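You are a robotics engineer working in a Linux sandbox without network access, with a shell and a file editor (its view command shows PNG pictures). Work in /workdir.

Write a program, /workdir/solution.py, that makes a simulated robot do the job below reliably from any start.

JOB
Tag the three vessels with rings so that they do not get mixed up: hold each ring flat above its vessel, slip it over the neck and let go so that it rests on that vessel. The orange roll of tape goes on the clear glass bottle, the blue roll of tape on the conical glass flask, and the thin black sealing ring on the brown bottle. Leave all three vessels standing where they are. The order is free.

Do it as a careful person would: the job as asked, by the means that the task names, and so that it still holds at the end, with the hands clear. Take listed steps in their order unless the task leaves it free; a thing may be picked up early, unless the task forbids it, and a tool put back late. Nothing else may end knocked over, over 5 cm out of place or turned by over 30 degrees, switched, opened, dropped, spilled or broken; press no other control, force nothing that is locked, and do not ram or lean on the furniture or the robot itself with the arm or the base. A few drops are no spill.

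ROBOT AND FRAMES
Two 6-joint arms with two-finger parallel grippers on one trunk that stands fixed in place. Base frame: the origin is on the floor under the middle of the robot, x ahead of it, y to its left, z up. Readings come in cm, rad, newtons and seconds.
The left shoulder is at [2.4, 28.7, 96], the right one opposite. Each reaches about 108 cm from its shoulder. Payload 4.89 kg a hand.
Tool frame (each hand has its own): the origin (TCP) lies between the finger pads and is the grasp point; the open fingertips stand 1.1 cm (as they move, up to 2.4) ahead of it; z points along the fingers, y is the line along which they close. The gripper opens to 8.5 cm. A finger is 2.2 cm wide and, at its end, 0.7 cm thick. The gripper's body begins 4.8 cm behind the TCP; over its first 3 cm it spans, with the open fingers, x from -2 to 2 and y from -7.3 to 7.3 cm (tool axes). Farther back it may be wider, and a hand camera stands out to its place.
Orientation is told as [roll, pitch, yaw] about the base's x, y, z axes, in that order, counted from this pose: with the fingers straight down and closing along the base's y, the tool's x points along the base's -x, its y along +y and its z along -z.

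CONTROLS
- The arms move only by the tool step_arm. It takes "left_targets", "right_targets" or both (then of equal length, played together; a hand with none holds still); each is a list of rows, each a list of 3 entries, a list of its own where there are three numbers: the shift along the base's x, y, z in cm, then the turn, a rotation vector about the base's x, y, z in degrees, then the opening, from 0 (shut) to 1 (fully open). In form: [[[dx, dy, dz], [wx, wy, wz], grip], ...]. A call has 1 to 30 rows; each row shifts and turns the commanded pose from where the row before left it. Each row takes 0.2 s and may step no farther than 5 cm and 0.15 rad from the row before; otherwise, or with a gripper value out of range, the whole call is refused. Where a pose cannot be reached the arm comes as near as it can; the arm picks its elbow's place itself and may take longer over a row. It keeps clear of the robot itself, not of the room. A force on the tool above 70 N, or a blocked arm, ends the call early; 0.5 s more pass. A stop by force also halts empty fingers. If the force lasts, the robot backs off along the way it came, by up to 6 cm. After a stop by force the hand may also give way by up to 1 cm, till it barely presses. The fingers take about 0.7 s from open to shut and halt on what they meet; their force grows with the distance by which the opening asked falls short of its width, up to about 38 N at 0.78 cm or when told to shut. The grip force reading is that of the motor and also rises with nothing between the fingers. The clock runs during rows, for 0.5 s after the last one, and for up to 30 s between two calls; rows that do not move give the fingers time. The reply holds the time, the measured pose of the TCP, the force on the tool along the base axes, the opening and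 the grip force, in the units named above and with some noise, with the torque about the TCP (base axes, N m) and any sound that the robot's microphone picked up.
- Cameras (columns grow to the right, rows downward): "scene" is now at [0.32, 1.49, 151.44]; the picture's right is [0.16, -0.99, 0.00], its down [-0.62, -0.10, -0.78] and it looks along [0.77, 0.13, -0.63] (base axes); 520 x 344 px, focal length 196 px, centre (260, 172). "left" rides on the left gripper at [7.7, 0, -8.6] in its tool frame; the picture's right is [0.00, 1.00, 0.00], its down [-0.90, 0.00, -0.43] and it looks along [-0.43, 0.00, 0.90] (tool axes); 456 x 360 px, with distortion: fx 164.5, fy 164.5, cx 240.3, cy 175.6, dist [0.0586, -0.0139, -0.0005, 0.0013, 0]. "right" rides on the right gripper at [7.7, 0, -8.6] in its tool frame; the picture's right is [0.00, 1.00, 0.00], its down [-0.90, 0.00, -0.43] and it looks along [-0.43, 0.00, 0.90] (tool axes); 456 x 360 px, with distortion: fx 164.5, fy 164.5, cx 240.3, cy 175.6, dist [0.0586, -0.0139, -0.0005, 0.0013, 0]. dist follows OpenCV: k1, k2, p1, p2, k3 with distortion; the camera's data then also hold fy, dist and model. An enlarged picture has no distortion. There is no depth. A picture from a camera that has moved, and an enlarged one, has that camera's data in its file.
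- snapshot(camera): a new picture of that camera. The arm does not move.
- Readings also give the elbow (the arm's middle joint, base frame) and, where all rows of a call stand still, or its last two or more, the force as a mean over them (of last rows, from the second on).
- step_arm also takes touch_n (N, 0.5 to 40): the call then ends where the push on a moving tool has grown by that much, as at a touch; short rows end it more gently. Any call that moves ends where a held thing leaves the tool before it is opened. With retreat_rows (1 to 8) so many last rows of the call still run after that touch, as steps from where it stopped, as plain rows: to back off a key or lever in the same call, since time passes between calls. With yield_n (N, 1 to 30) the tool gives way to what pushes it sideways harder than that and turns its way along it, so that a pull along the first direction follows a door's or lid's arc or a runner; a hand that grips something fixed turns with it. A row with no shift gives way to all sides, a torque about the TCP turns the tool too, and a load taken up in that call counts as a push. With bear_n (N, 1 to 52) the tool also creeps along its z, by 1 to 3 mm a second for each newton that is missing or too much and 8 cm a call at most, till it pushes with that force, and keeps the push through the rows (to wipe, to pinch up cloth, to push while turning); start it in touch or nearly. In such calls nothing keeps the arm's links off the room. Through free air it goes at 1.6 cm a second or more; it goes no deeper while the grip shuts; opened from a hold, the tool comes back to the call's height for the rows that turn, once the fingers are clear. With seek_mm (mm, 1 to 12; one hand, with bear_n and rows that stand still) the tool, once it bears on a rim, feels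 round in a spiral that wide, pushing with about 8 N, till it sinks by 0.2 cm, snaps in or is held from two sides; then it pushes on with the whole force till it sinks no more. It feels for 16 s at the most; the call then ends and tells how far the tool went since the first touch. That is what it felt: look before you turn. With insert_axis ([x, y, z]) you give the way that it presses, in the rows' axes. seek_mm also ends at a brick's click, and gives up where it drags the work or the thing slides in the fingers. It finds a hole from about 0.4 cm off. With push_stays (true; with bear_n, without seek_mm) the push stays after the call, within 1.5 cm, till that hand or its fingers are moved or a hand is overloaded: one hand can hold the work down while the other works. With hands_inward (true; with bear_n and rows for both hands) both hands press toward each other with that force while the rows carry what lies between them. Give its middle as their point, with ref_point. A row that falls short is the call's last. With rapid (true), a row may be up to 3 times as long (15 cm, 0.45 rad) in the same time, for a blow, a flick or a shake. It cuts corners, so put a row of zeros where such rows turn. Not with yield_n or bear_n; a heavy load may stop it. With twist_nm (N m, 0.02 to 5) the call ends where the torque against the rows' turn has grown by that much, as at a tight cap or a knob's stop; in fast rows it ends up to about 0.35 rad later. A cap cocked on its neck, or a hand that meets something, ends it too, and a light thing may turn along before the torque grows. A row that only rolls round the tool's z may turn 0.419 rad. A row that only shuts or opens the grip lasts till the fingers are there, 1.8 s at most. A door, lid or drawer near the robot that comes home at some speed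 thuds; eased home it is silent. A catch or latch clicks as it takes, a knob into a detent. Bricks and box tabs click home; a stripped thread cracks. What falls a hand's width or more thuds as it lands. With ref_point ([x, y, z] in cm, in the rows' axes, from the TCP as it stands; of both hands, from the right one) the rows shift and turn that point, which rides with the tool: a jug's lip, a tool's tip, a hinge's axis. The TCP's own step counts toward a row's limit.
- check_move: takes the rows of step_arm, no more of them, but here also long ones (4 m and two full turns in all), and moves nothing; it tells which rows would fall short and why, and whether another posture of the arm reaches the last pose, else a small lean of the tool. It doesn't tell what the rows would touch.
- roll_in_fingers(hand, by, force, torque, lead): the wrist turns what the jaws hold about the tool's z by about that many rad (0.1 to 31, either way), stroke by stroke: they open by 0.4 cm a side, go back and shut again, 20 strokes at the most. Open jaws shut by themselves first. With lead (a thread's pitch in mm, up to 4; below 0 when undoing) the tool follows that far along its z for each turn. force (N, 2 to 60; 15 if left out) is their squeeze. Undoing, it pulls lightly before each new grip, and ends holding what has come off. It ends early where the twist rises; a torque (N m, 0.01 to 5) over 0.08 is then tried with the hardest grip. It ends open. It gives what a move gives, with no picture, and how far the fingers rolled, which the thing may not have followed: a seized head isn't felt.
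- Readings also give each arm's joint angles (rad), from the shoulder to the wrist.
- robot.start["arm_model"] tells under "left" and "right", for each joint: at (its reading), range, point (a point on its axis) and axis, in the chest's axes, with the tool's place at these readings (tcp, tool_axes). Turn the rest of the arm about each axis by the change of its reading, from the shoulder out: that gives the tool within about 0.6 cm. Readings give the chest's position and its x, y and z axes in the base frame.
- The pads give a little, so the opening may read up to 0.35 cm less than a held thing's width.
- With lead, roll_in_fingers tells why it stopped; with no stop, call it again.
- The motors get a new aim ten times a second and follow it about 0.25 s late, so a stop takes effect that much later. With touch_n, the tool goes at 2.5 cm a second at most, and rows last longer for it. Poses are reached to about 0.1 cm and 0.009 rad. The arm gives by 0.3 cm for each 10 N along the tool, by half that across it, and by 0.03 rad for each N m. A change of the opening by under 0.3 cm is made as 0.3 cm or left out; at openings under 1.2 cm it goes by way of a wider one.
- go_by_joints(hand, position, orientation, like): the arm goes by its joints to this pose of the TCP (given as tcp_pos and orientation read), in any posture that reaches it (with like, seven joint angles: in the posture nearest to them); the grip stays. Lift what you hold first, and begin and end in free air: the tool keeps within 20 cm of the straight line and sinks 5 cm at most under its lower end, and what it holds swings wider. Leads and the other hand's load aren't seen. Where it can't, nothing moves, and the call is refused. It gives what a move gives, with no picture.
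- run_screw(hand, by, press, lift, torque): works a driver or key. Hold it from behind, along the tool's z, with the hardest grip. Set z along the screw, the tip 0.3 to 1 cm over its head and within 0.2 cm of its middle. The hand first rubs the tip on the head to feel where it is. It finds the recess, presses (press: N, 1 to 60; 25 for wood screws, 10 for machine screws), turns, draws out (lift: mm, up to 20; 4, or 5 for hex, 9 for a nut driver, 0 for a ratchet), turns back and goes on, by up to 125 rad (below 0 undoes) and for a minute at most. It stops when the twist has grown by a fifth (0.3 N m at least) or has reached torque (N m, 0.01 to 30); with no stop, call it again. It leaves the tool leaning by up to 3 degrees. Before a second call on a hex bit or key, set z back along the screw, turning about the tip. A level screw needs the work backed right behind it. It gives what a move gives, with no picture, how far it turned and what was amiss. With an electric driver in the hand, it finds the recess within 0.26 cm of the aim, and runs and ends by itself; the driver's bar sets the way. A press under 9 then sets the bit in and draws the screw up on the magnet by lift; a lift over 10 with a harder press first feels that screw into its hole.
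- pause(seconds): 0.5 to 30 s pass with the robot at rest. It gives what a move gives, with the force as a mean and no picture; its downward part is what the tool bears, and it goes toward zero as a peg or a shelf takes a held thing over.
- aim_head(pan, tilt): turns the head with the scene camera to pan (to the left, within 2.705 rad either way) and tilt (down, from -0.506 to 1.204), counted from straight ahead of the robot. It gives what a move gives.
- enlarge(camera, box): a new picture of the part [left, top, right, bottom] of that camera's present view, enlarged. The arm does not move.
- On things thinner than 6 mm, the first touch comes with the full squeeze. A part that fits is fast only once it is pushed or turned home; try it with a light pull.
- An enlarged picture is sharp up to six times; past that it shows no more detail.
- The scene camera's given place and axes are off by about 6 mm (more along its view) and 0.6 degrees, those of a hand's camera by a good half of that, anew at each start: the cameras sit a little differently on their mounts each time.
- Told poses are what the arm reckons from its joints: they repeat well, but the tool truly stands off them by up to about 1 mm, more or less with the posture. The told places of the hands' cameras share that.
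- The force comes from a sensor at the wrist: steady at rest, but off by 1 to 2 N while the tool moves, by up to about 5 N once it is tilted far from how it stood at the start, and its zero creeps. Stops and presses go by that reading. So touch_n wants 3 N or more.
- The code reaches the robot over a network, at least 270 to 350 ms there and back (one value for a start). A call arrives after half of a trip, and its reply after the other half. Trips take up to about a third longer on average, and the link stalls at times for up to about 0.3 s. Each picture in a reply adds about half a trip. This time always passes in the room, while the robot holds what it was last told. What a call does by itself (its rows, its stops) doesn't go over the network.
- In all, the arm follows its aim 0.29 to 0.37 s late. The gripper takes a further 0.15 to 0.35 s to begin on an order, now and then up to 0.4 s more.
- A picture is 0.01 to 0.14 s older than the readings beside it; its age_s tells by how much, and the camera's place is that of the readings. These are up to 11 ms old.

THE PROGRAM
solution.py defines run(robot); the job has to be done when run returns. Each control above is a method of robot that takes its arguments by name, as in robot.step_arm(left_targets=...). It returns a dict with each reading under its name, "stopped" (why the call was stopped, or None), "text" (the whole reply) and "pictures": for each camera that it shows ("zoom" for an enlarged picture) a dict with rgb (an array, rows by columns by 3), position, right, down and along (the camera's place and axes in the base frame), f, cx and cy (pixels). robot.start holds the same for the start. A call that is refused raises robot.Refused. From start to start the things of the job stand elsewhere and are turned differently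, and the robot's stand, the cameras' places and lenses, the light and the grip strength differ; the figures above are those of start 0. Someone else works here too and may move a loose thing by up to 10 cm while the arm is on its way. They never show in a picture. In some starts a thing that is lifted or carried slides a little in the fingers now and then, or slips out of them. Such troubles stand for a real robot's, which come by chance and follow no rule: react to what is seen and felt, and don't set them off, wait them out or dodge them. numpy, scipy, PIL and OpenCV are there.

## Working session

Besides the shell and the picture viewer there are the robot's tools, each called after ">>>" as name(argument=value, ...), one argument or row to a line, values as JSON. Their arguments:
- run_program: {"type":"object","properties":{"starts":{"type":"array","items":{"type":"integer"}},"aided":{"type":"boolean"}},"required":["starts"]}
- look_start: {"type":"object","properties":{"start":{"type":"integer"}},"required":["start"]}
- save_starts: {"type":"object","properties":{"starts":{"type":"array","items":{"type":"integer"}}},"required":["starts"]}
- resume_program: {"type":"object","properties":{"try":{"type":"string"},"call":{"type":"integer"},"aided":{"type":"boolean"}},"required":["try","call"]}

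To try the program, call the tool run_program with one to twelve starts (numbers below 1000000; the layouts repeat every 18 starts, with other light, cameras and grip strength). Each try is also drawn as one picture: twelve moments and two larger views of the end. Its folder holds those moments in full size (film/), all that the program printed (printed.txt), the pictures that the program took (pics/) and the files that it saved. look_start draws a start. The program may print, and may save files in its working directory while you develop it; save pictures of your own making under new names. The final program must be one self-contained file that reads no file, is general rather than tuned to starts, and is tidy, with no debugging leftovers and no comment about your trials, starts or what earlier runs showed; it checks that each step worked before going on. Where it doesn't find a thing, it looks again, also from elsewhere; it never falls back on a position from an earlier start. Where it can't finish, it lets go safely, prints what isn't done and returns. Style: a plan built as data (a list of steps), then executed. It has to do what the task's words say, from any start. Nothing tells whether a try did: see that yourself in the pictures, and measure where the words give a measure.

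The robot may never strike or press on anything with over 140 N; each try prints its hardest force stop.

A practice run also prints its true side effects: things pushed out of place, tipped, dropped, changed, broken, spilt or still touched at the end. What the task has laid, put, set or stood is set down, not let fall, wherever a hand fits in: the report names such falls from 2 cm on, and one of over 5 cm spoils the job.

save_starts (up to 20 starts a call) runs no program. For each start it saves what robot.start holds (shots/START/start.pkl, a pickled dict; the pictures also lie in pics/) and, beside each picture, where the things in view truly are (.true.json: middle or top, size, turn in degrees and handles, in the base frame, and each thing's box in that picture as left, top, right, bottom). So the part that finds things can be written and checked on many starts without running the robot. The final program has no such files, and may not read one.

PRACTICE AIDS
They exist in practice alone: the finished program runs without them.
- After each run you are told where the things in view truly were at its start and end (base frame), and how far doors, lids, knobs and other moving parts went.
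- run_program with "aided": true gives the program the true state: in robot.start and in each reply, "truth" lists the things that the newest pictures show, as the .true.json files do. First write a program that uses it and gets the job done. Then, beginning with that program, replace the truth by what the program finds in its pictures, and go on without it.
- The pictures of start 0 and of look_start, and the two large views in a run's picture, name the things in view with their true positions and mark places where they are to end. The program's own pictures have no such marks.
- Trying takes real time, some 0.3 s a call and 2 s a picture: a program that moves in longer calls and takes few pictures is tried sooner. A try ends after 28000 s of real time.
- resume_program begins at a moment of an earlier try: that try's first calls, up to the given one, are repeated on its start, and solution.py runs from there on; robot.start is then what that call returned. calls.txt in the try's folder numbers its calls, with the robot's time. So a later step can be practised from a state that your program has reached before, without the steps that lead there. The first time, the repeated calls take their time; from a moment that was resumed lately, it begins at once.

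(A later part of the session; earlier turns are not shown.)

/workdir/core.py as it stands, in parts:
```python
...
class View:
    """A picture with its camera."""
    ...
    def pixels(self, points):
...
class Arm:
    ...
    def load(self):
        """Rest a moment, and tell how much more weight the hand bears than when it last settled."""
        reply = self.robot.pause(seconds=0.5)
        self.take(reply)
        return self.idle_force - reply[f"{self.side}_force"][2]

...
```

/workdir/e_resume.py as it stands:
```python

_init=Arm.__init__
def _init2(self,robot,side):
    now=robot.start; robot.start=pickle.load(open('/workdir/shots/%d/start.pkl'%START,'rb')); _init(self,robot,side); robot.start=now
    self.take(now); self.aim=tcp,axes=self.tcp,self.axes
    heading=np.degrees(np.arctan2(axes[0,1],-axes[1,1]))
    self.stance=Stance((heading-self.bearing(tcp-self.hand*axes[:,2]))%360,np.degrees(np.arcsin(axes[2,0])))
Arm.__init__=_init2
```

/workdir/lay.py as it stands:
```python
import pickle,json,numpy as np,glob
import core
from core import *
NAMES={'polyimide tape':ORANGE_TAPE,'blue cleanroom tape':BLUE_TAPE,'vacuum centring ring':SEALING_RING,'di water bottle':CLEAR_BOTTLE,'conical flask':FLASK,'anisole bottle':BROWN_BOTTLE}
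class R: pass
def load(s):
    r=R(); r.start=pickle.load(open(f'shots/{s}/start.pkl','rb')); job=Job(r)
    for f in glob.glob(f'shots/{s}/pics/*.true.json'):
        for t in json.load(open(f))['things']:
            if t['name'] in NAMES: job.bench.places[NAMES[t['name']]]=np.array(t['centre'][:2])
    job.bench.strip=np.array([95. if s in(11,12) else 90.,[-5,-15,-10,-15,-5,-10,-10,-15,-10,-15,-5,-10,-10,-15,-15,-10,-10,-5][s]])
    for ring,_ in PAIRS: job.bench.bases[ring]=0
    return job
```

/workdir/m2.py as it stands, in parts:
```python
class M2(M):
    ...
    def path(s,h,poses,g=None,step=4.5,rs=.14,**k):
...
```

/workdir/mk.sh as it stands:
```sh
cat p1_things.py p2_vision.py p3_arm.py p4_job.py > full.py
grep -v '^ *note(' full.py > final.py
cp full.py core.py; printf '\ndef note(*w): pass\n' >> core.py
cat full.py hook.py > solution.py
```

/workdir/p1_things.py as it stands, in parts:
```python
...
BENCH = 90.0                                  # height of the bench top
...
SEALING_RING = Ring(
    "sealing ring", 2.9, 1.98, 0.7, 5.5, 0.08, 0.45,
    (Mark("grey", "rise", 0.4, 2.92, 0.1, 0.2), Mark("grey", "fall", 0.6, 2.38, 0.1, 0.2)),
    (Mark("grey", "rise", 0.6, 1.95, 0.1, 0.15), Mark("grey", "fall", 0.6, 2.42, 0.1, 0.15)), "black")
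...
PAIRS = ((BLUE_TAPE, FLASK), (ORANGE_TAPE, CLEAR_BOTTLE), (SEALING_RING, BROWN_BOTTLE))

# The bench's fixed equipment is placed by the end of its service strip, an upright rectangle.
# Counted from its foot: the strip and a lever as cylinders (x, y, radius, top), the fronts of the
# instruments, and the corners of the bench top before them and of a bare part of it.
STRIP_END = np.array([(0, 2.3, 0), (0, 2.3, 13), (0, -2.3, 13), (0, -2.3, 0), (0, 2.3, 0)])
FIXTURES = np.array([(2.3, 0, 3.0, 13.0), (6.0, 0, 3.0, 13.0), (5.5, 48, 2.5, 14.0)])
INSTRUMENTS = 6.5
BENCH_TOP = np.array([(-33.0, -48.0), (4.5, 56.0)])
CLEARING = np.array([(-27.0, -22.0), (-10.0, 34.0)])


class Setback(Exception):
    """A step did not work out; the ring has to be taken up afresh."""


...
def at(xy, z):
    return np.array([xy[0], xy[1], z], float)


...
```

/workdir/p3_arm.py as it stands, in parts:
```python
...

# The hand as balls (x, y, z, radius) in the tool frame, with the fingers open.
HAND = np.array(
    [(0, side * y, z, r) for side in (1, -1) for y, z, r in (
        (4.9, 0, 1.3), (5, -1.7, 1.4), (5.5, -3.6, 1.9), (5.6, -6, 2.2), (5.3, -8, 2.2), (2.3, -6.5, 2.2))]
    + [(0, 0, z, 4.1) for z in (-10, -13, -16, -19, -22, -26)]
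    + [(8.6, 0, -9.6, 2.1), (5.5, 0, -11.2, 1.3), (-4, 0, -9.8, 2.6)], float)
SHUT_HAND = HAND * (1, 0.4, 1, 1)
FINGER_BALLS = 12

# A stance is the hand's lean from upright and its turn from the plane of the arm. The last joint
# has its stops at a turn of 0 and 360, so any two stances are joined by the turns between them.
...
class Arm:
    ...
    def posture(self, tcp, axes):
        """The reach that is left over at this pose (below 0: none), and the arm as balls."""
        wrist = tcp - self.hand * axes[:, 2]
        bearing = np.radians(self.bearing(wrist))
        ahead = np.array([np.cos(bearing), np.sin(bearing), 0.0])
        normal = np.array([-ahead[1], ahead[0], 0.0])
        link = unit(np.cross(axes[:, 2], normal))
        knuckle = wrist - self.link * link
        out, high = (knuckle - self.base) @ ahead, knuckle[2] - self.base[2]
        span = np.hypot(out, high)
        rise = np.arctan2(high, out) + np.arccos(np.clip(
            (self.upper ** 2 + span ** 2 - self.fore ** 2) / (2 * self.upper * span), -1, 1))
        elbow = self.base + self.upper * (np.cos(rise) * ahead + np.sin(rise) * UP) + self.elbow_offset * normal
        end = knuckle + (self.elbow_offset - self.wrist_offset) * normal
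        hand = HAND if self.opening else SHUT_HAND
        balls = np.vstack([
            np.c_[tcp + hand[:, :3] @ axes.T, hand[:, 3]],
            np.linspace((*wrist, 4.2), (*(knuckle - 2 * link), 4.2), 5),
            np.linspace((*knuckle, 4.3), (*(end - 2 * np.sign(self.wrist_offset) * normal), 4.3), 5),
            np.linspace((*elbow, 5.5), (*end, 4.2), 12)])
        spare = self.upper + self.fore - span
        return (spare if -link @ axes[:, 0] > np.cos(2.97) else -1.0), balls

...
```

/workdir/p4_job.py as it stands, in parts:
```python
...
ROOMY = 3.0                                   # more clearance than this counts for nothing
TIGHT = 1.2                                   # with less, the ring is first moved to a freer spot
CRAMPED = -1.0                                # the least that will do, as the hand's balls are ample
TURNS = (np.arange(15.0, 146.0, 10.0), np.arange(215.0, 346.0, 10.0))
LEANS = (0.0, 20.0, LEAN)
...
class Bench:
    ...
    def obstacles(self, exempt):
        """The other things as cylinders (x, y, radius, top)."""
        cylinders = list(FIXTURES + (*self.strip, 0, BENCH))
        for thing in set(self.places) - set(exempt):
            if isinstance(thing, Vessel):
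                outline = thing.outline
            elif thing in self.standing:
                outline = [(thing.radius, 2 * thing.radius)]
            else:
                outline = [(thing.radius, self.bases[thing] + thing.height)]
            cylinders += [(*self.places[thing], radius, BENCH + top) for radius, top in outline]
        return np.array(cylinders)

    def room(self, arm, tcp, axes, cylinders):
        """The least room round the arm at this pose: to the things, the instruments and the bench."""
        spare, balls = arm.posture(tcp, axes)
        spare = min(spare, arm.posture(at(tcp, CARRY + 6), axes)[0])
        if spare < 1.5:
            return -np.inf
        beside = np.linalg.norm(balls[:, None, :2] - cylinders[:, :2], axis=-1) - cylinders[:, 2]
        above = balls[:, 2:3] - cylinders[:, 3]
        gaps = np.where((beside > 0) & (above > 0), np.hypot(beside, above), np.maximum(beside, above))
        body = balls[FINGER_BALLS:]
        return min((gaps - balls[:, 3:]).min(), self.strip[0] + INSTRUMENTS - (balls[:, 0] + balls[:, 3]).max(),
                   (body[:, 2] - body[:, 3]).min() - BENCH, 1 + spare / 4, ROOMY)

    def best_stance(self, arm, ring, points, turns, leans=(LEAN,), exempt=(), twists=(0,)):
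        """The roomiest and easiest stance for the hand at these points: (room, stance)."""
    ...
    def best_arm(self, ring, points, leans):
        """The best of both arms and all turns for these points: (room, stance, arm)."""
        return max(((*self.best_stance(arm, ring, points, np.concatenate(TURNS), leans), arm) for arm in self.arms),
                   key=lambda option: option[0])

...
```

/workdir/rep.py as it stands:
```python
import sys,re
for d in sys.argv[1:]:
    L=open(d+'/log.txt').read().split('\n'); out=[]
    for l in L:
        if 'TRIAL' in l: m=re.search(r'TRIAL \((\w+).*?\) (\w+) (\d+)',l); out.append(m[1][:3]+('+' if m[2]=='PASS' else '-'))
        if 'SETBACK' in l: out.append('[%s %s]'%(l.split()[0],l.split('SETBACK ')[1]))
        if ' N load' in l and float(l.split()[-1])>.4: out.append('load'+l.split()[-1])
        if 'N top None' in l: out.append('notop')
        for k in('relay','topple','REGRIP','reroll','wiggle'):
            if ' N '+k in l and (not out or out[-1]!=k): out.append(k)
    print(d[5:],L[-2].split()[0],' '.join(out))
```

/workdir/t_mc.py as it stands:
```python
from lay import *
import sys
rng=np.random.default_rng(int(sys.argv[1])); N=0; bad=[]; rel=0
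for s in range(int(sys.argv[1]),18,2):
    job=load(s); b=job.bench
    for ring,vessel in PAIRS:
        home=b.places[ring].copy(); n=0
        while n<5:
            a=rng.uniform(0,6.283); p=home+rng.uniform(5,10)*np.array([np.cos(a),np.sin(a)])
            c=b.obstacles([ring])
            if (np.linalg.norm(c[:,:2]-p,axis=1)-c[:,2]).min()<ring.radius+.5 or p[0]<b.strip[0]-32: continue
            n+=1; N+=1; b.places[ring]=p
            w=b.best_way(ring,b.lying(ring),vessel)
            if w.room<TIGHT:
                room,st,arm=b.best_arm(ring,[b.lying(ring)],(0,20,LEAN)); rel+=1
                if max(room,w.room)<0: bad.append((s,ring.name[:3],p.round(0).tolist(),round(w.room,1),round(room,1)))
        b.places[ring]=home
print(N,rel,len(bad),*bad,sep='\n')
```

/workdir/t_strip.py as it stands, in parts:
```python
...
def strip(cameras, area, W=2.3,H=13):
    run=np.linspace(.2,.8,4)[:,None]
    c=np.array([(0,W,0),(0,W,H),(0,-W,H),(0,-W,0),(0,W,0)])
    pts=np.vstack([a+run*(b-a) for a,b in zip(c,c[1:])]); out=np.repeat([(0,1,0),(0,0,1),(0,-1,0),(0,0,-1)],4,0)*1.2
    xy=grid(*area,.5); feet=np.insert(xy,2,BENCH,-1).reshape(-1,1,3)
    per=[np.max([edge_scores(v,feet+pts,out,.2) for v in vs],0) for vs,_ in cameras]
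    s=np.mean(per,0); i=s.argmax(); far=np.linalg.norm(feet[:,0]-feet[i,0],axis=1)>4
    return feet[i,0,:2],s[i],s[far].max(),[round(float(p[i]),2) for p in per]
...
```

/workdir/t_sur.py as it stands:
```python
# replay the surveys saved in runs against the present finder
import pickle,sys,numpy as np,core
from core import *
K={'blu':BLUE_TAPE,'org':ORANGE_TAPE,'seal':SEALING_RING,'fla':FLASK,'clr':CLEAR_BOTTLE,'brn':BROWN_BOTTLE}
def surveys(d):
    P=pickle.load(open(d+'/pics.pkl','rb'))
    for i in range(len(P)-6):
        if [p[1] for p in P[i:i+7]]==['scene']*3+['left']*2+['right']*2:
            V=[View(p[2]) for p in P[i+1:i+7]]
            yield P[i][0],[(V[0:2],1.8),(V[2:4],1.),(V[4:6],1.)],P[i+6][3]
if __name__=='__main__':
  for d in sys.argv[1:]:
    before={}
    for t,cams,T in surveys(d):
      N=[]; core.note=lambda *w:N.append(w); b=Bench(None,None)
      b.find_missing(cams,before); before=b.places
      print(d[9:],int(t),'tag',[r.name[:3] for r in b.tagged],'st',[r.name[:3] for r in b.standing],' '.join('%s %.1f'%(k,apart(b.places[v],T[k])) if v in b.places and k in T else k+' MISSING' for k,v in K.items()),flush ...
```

```bash
cd /workdir && grep -v "enlarge *$" runs/032_start61/log.txt | grep -v "N found\|aim_head\|snapshot" | cut -c1-215 | head -70
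```

```text
 237.4 C0 start | org 78 -24 104.2 -45 2; clr 78 -24.1 98.4 66 0; blu 62.7 -17 100.8 -41 0; fla 62.6 -17 97.2 -86 0; brn 73.9 12.7 97.2 153 0  
 242.4 C1 step_arm r20 [44.71, -43.4, 142.28] [-0.002, 0.803, -2.145] F[3.3, 0.3, 1.0] g8.52   
 243.9 C6 enlarge | seal 86.6 -24.5 92.6 142 90  
 243.9 N strip [89.68 -15.00]
 243.9 N edgewise sealing ring [86.40 -23.97] 0.48
 262.1 C10 step_arm r30 [53.09, -36.35, 123.07] [0.0, -0.004, 0.609] F[-0.5, 0.2, -0.1] g8.52   
 268.7 C11 step_arm r27 [85.89, -23.71, 111.35] [-0.002, 0.694, 2.702] F[-0.6, -0.9, 2.0] g8.52   
 270.0 C12 pause   
 270.0 N close 0.86 [86.90 -24.22] [-0.59 -0.81] (0.25 [84.65 -25.57])
 273.3 C14 step_arm r2 [85.99, -23.74, 111.28] [-0.003, 0.697, 2.7] F[-0.4, -0.9, 2.3] g0.00   
 273.3 N topple [86.90 -24.22] -1 -1.13 -0.71 (75.00 20)
 280.5 C15 step_arm r30 [53.35, -35.79, 123.23] [0.0, 0.002, 0.255] F[-0.3, 0.0, -0.4] g0.00   
 287.5 C16 step_arm r30 [84.79, -27.15, 111.31] [0.0, 0.347, -1.921] F[0.9, 0.8, 0.3] g0.00   
 289.0 C17 pause   
 294.6 C18 step_arm r4 [84.81, -27.2, 100.7] [0.0, 0.349, -1.921] F[2.1, 0.0, 0.1] g0.00 | org 77.6 -23.7 104.1 -47 7; clr 77.4 -23.5 98.4 65 0 STOP stopped in row 4 (right hand): the force on the tool changed by as
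 296.8 C19 step_arm r6 [84.77, -27.23, 111.35] [0.002, 0.349, -1.921] F[1.0, 0.7, -0.6] g0.00   
 298.2 C20 pause   
 300.4 C21 step_arm r2 [84.77, -27.23, 111.35] [0.002, 0.349, -1.921] F[1.2, 0.9, -0.8] g8.52   
 301.7 C22 step_arm r1 [84.79, -27.21, 112.35] [0.002, 0.349, -1.921] F[1.3, -0.2, -0.5] g8.52   
 306.0 C23 step_arm r15 [44.37, -43.91, 142.03] [-0.007, 0.803, -2.155] F[3.1, -0.1, 0.6] g8.52   
 307.4 N edgewise sealing ring [86.42 -23.95] 0.48
 307.4 N SETBACK sealing ring it still stands on its edge
 317.3 C32 pause   
 318.9 C33 step_arm r2 [44.36, -43.93, 142.03] [-0.005, 0.803, -2.155] F[3.0, 0.5, 0.7] g8.52   
 320.1 C34 step_arm r1 [44.36, -43.93, 142.03] [-0.005, 0.803, -2.155] F[3.2, 0.4, 0.8] g8.52   
 321.4 N edgewise sealing ring [86.52 -24.05] 0.48
 337.3 C43 step_arm r30 [53.08, -36.4, 123.06] [-0.003, -0.002, 0.674] F[-1.0, 0.7, -0.6] g8.52   
 343.6 C44 step_arm r26 [86.03, -23.77, 111.33] [-0.005, 0.691, 2.7] F[-0.3, -0.8, 2.0] g8.52   
 344.9 C45 pause   
 344.9 N close 0.86 [86.87 -24.30] [-0.59 -0.81] (0.23 [84.47 -25.50])
 348.2 C47 step_arm r2 [86.05, -23.84, 111.32] [-0.007, 0.693, 2.698] F[-0.7, -0.9, 2.0] g0.00   
 348.2 N topple [86.87 -24.30] 1 -0.50 -0.68 (55.00 20)
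 355.3 C48 step_arm r30 [53.32, -35.87, 123.25] [-0.002, 0.002, 0.244] F[-0.1, -0.2, 0.1] g0.00   
 362.3 C49 step_arm r30 [74.42, -27.21, 116.37] [0.002, 0.199, -2.236] F[0.3, -0.1, -0.1] g0.00   
 364.6 C50 step_arm r5 [88.78, -21.63, 111.35] [-0.003, 0.349, -2.192] F[1.1, 0.3, 0.7] g0.00   
 366.0 C51 pause   
 372.8 C52 step_arm r4 [88.8, -21.59, 97.17] [-0.003, 0.349, -2.192] F[1.2, 0.4, 0.9] g0.00   
 376.5 C53 step_arm r12 [86.23, -25.13, 97.19] [-0.007, 0.345, -2.196] F[1.7, 0.5, 0.6] g0.00 | org 76.5 -23.9 104.1 -63 7; clr 76.8 -23.9 98.4 61 0; seal 85 -26.6 90.3 -157 180 STOP stopped in row 12 (right hand): 
 379.2 C54 step_arm r8 [86.19, -25.13, 111.24] [-0.007, 0.345, -2.196] F[1.3, -0.4, 0.4] g0.00 | org 76.6 -23.9 104.1 -61 7; clr 76.9 -24 98.4 60 0  
 380.6 C55 pause   
 382.8 C56 step_arm r2 [86.19, -25.13, 111.26] [-0.007, 0.347, -2.196] F[1.4, -0.2, 0.3] g8.47   
 384.1 C57 step_arm r1 [86.21, -25.13, 112.31] [-0.007, 0.347, -2.196] F[0.8, 0.6, 0.1] g8.47   
 388.3 C58 step_arm r16 [44.39, -43.97, 142.02] [0.014, 0.806, -2.136] F[3.2, 0.3, 0.7] g8.47   
 389.8 N edgewise sealing ring [64.25 37.41] 0.33
 389.8 N relay -1.07 -1.09 2.75 (95.00 40.00) right
 389.8 N way -1.07 right (95.00 40.00) (45.00 40.00)
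 389.8 N SETBACK sealing ring there is no room for the hand
 399.7 C67 pause   
 401.1 C68 step_arm r2 [44.4, -43.98, 142.02] [0.009, 0.806, -2.136] F[3.6, 0.8, 0.9] g8.47   
 402.4 C69 step_arm r1 [44.4, -43.98, 142.02] [0.009, 0.806, -2.136] F[3.8, 0.6, 1.2] g8.47   
 403.8 N edgewise sealing ring [83.93 -24.52] 0.33
 403.8 N relay -1.02 -1.04 2.75 (95.00 40.00) right
 403.8 N way -1.02 right (95.00 40.00) (45.00 40.00)
 403.8 N SETBACK sealing ring there is no room for the hand
 413.7 C78 pause   
 415.2 C79 step_arm r2 [44.4, -43.98, 142.02] [0.009, 0.806, -2.136] F[3.5, 0.6, 1.0] g8.47   
 416.5 C80 step_arm r1 [44.4, -43.98, 142.02] [0.009, 0.806, -2.136] F[3.5, 0.5, 1.2] g8.47   
 417.9 N edgewise sealing ring [90.40 -13.56] 0.33
 417.9 N relay -1.62 -1.63 2.75 (95.00 40.00) right
 417.9 N way -1.62 right (95.00 40.00) (45.00 40.00)
 417.9 N SETBACK sealing ring there is no room for the hand
 427.6 C89 pause   
 429.1 C90 step_arm r2 [44.4, -43.98, 142.02] [0.009, 0.806, -2.136] F[3.7, 1.0, 1.2] g8.47   
 430.3 C91 step_arm r1 [44.4, -43.98, 142.02] [0.009, 0.806, -2.136] F[3.1, 0.3, 1.0] g8.47   
 431.6 N edgewise sealing ring [83.93 -24.51] 0.33
 431.6 N relay -0.96 -0.98 2.75 (95.00 40.00) right
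 431.6 N way -0.96 right (95.00 40.00) (45.00 40.00)
 444.7 C100 step_arm r16 [85.15, -26.53, 111.26] [0.002, 0.702, -1.667] F[2.2, 0.4, 0.3] g8.47   
 446.1 C101 pause   
 446.1 N near sealing ring [84.65 -26.48] 0.90 [-0.50 -0.35]
```

View /workdir/runs/032_start61/film.png

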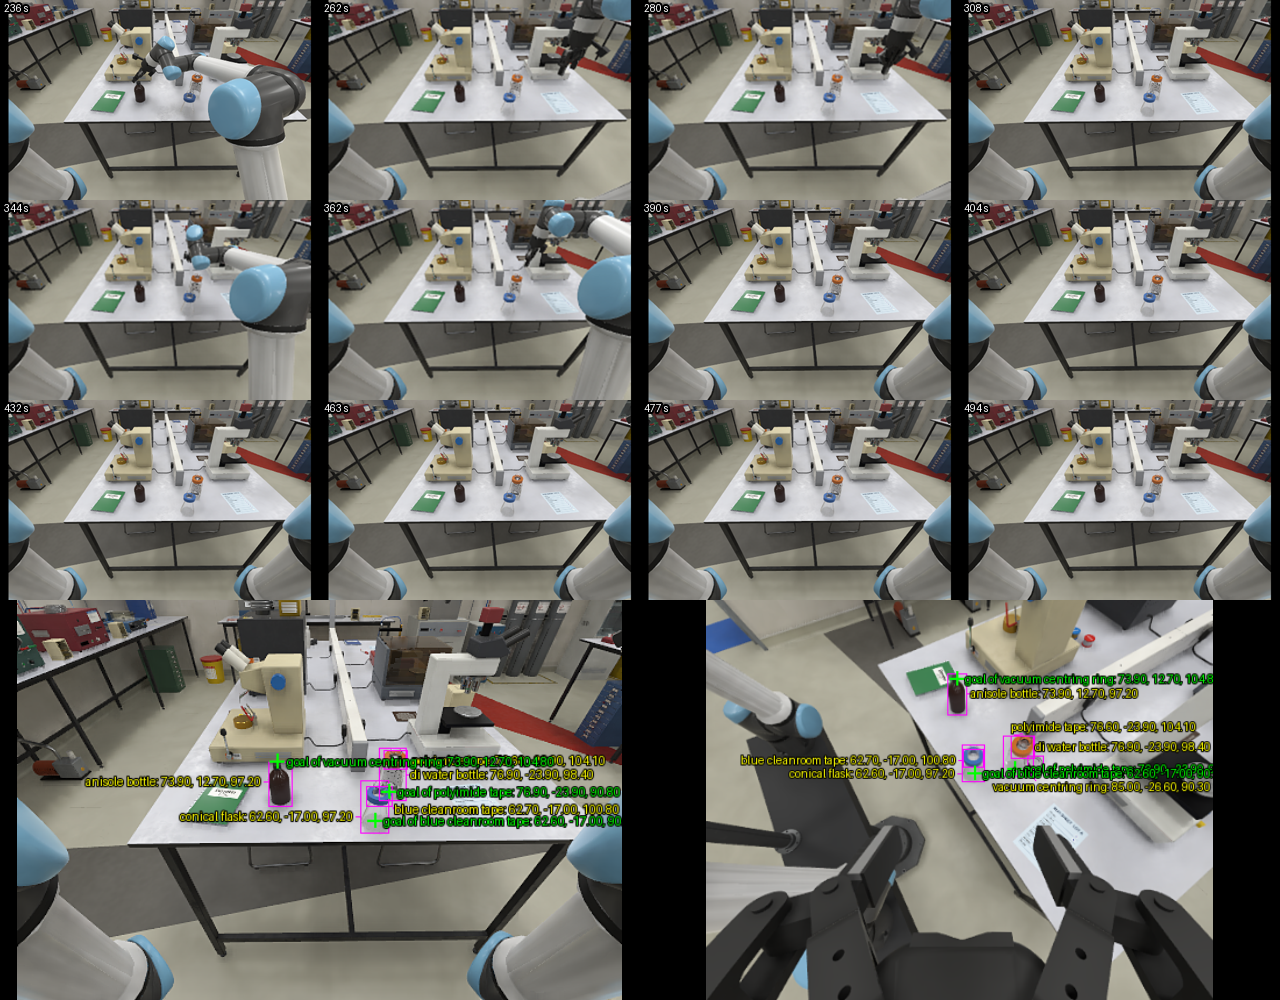

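```bash
cd /workdir && python3 - <<'E'
from t_sur import *
import core
t,cams,T=next(surveys('runs/029_start55'))
# views warped onto upright planes x = const, to see where the instruments' fronts are
P=pickle.load(open('runs/029_start55/pics.pkl','rb'))
wide=View(P[0][2]); import pickle as pk
S=pk.load(open('shots/1/start.pkl','rb'))
ims=[]
for v in (cams[0][0][0],cams[0][0][1],cams[1][0][0],cams[1][0][1]):
    im=np.asarray(v.picture['rgb']).copy(); im=cv2.resize(im,None,fx=1.5,fy=1.5,interpolation=cv2.INTER_CUBIC)
    for x,z,c in((96.5,90,(255,0,0)),(96.5,99,(255,0,0)),(100.5,99,(0,200,0)),(100.5,110,(0,200,0))):
        p=v.pixels(np.array([(x,y,z) for y in np.linspace(-60,45,30)]))*1.5
        cv2.polylines(im,[p.astype(np.int32)],False,c,1)
    ims.append(cv2.resize(im,(780,560)))
cv2.imwrite('/tmp/m.png',np.vstack([np.hstack(ims[:2]),np.hstack(ims[2:])])[...,::-1])
E
```

```text
(no output)
```

View /tmp/m.png

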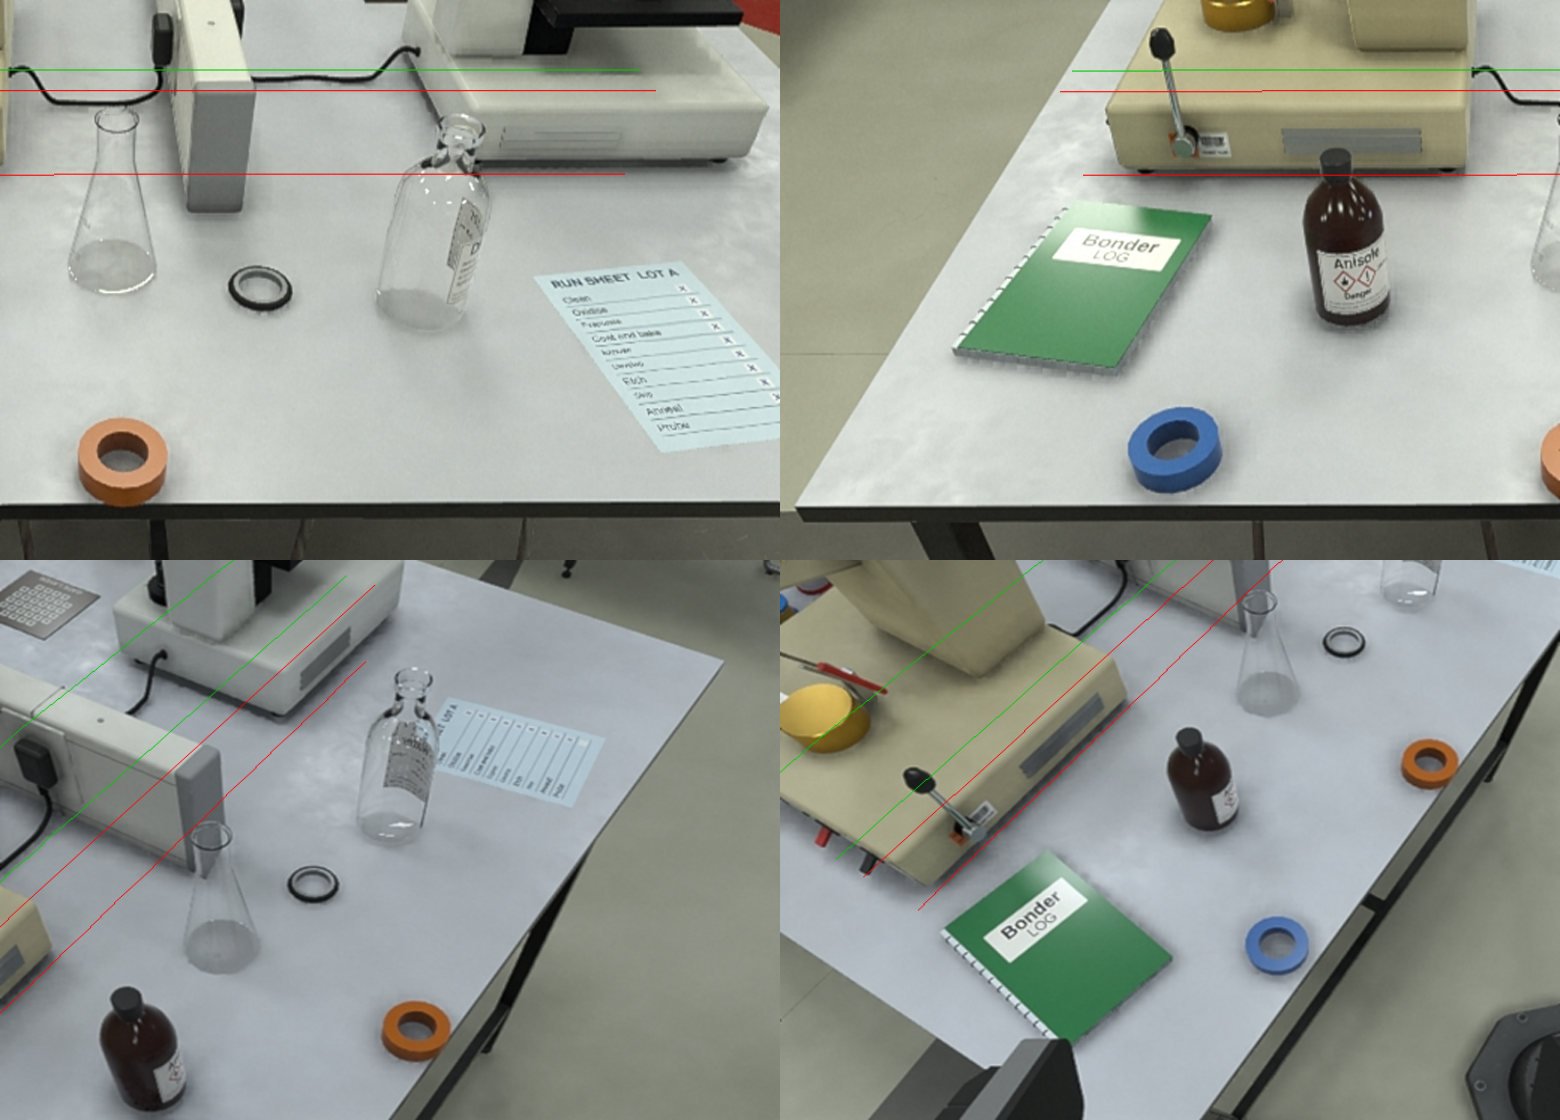

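```bash
cd /workdir && python3 - <<'E'
def sub(f,a,b):
    s=open(f).read(); assert s.count(a)==1,(f,a,s.count(a)); open(f,'w').write(s.replace(a,b))
s=open('p1_things.py').read(); i=s.index("# The bench's fixed"); j=s.index('class Setback')
s=s[:i]+'''# The bench's fixed equipment is placed by the end of its service strip, an upright rectangle.
# The rest counts from the foot of that end. Fixtures are cylinders (x, y, radius, top).
STRIP_END = np.array([(0, 2.3, 0), (0, 2.3, 13), (0, -2.3, 13), (0, -2.3, 0), (0, 2.3, 0)])
FIXTURES = np.array([
    (2.3, 0, 3, 13), (6, 0, 3, 13), (10, 0, 3, 13),           # the strip
    (5.5, 48, 2.5, 14),                                       # a lever
    (1e4 + 6.5, 0, 1e4, 8), (1e4 + 11, 0, 1e4, 100)])         # the instruments' bases and bodies, as walls
BENCH_TOP = np.array([(-33.0, -48.0), (4.5, 56.0)])           # the bench before the instruments
CLEARING = np.array([(-27.0, -22.0), (-10.0, 34.0)])          # the part of it where a ring may be laid


'''+s[j:]
open('p1_things.py','w').write(s)
s=open('p3_arm.py').read(); i=s.index("# The hand as balls"); j=s.index('# A stance is')
s=s[:i]+'''# The hand as balls (x, y, z, radius) in the tool frame: its body, and one finger open and shut.
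BODY = np.array([(0, 0, z, 4.1) for z in (-10, -13, -16, -19, -22, -26)]
                + [(8.6, 0, -9.6, 2.1), (5.5, 0, -11.2, 1.3), (-4, 0, -9.8, 2.6)])
OPEN_FINGER = np.array([(0, 4.9, 0, 1.3), (0, 5, -1.7, 1.4), (0, 5.5, -3.6, 1.9),
                        (0, 5.6, -6, 2.2), (0, 5.3, -8, 2.2), (0, 2.3, -6.5, 2.2)])
SHUT_FINGER = np.array([(0, 0.5, 1.1, 1.3), (0, 1.2, -1, 1.4), (0, 2.5, -3.2, 1.9),
                        (0, 4, -5.5, 2.2), (0, 4.3, -7.5, 2.2), (0, 2.3, -6.5, 2.2)])

'''+s[j:]
open('p3_arm.py','w').write(s)
sub('p3_arm.py','''        hand = HAND if self.opening else SHUT_HAND
''','''        finger = OPEN_FINGER if self.opening else SHUT_FINGER
        hand = np.vstack([finger, finger * (1, -1, 1, 1), BODY])
''')
f='p4_job.py'
sub(f,'''        body = balls[FINGER_BALLS:]
        return min((gaps - balls[:, 3:]).min(), self.strip[0] + INSTRUMENTS - (balls[:, 0] + balls[:, 3]).max(),
                   (body[:, 2] - body[:, 3]).min() - BENCH, 1 + spare / 4, ROOMY)
''','''        body = balls[2 * len(OPEN_FINGER):]
        return min((gaps - balls[:, 3:]).min(), (body[:, 2] - body[:, 3]).min() - BENCH, 1 + spare / 4, ROOMY)
''')
sub(f,'to the things, the instruments and the bench."""','to the cylinders and to the bench."""')
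sub(f,'"""The other things as cylinders','"""The fixtures and the other things as cylinders')
sub(f,'CRAMPED = -1.0 ','CRAMPED = -0.5 ')
E
sh mk.sh; cat > /tmp/t.py <<'E'
import sys; sys.path.insert(0,'/workdir')
from lay import *
job=load(7); b=job.bench
for r,v in PAIRS[:2]: b.places[r]=b.places[v]; b.bases[r]=v.seat
ring=SEALING_RING; place=np.array([86.7,-24.4]); facing=np.array([-.59,-.81]); b.places[ring]=place
for side in(1,-1):
    print(side,b.best_arm(ring,[at(place+side*ring.radius*facing,BENCH)],LEANS)[:2])
    for arm in b.arms:
        arm.opening=0
        pts=[at(place+side*r*facing,BENCH+4.8) for r in(-3.5,1.)]
        print('  ',arm.side,b.best_stance(arm,ring,pts,np.concatenate(TURNS),(0,20)),b.best_stance(arm,ring,pts,np.concatenate(TURNS),LEANS)); arm.opening=1
E
python3 /tmp/t.py; (timeout 500 python3 t_mc.py 0 > /tmp/mc0 &  timeout 500 python3 t_mc.py 1 > /tmp/mc1; wait); cat /tmp/mc0 /tmp/mc1
```

```text
1 (np.float64(-1.6114684907968981), Stance(turn=np.float64(105.0), lean=40.0))
   left (np.float64(-inf), Stance(turn=np.float64(345.0), lean=20)) (np.float64(-inf), Stance(turn=np.float64(345.0), lean=40.0))
   right (np.float64(-1.9586717342412323), Stance(turn=np.float64(25.0), lean=20)) (np.float64(-1.1513388676796952), Stance(turn=np.float64(85.0), lean=40.0))
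-1 (np.float64(-0.853085025201817), Stance(turn=np.float64(45.0), lean=20.0))
   left (np.float64(-inf), Stance(turn=np.float64(345.0), lean=20)) (np.float64(-inf), Stance(turn=np.float64(345.0), lean=40.0))
   right (np.float64(-2.2202196815499486), Stance(turn=np.float64(75.0), lean=20)) (np.float64(-0.8353034824912196), Stance(turn=np.float64(95.0), lean=40.0))
135
3
2
(10, 'sea', [84.0, -8.0], np.float64(-1.3), np.float64(-0.5))
(10, 'sea', [83.0, -8.0], np.float64(-1.1), np.float64(-0.5))
135
17
4
(7, 'sea', [72.0, -19.0], np.float64(-1.8), np.float64(-0.6))
(7, 'sea', [70.0, -21.0], np.float64(-2.1), np.float64(-0.3))
(7, 'sea', [72.0, -20.0], np.float64(-1.7), np.float64(-0.6))
(11, 'ora', [76.0, -11.0], np.float64(-1.7), np.float64(-0.7))
```

```bash
cd /workdir && (cat full.py hook.py; echo START=39; cat e_resume.py) > solution.py; head -2 runs/022_start39/log.txt | cut -c1-200; t=$(head -1 runs/022_start39/log.txt | awk '{print $1}'); grep " $t s" runs/019_start39/calls.txt | head -3
```

```text
 242.6 C0 start   
 244.0 C1 aim_head   
118 242.6 s step_arm
```

```bash
cd /workdir && grep -n "topple\|standing" runs/022_start39/log.txt | cut -c1-160; grep "blu " runs/019_start39/log.txt | grep " 9[0-9]  *\($\|STOP\)\| 90 *;" | head -3 | cut -c1-200; awk '$2>315 && $2<330' runs/019_start39/calls.txt
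```

```text
19: 256.2 N standing 10.42 [0.29 3.25]
20: 256.2 N topple [61.34 16.87] [-0.51 -0.86] 2.51 (235.00 0)
 300.1 C157 step_arm l2 [80.9, 18.95, 92.19] [0.0, 0.002, 1.885] F[0.2, -0.2, 0.4] g5.17 | blu 61.8 16.7 93.1 149 90; seal 80.8 19.2 90.4 167 180; brn 72.4 24.1 97.2 104 0  
162 317.5 s step_arm
163 319.5 s step_arm
164 323.4 s step_arm
165 327.8 s step_arm
166 329.1 s aim_head
167 329.5 s snapshot
```

>>> resume_program(
  try="019_start39",
  call=165,
  aided=true,
)

```text
start 39: the program ran to its end; ended at 632 s after 141 calls; force stops 0; side effects: tape n27 tipped; seal n2 tipped; picture: runs/033_start39/film.png
truly, at the start (base frame, cm): polyimide tape middle [62.9, 10.2, 90.9], turned 108.0 degrees; di water bottle middle [73.8, -12.2, 98.4], turned -58.0 degrees; blue cleanroom tape middle [62.9, 20.3, 90.9], turned -174.0 degrees; conical flask middle [75.5, 1.7, 97.2], turned -117.0 degrees; vacuum centring ring middle [69.2, -31.7, 90.3], turned -104.0 degrees; anisole bottle middle [72.5, 23.9, 97.2], turned 104.0 degrees
truly, at the end (base frame, cm): polyimide tape middle [73.6, -12.1, 104.2], turned 69.0 degrees; di water bottle middle [73.8, -12.2, 98.4], turned -58.0 degrees; blue cleanroom tape middle [75.3, 1.5, 100.8], turned 126.0 degrees; conical flask middle [75.4, 1.5, 97.2], turned -114.0 degrees; vacuum centring ring middle [72.3, 24.0, 102.0], turned -90.0 degrees; anisole bottle middle [72.4, 24.1, 97.2], turned 104.0 degrees
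truly, parts that move: bonder logbook cover turns from 0 (shut) to 175 (open) degrees: -0 at the start, -0 to -0 on the way, -0 at the end; wire bonder bond lever turns from 0 (shut) to 50 (open) degrees: -0 at the start, -0 to -0 on the way, -0 at the end; wire bonder clamp turns from 0 (shut) to 60 (open) degrees: 0 at the start, 0 to 0 on the way, 0 at the end
```

```bash
cd /workdir; python3 rep.py runs/033*; grep "edgewise\|close\|topple" runs/033_start39/log.txt | cut -c1-150; sh mk.sh; cp final.py solution.py; python3 -c "import solution"; python3 -m pyflakes solution.py 2>&1 | head; awk 'length>120{print FILENAME": "FNR": "length}' solution.py; wc -l solution.py
```

```text
033_start39 628.5 topple con+ relay
 329.1 N edgewise blue tape [61.32 16.27] 0.83
 346.6 N close 0.92 [61.52 16.92] [-0.59 -0.81] (0.24 [60.47 14.97])
 349.6 N topple [61.52 16.92] 1 2.78 2.78 (45.00 20)
python3.13: No module named pyflakes
1054 solution.py
```

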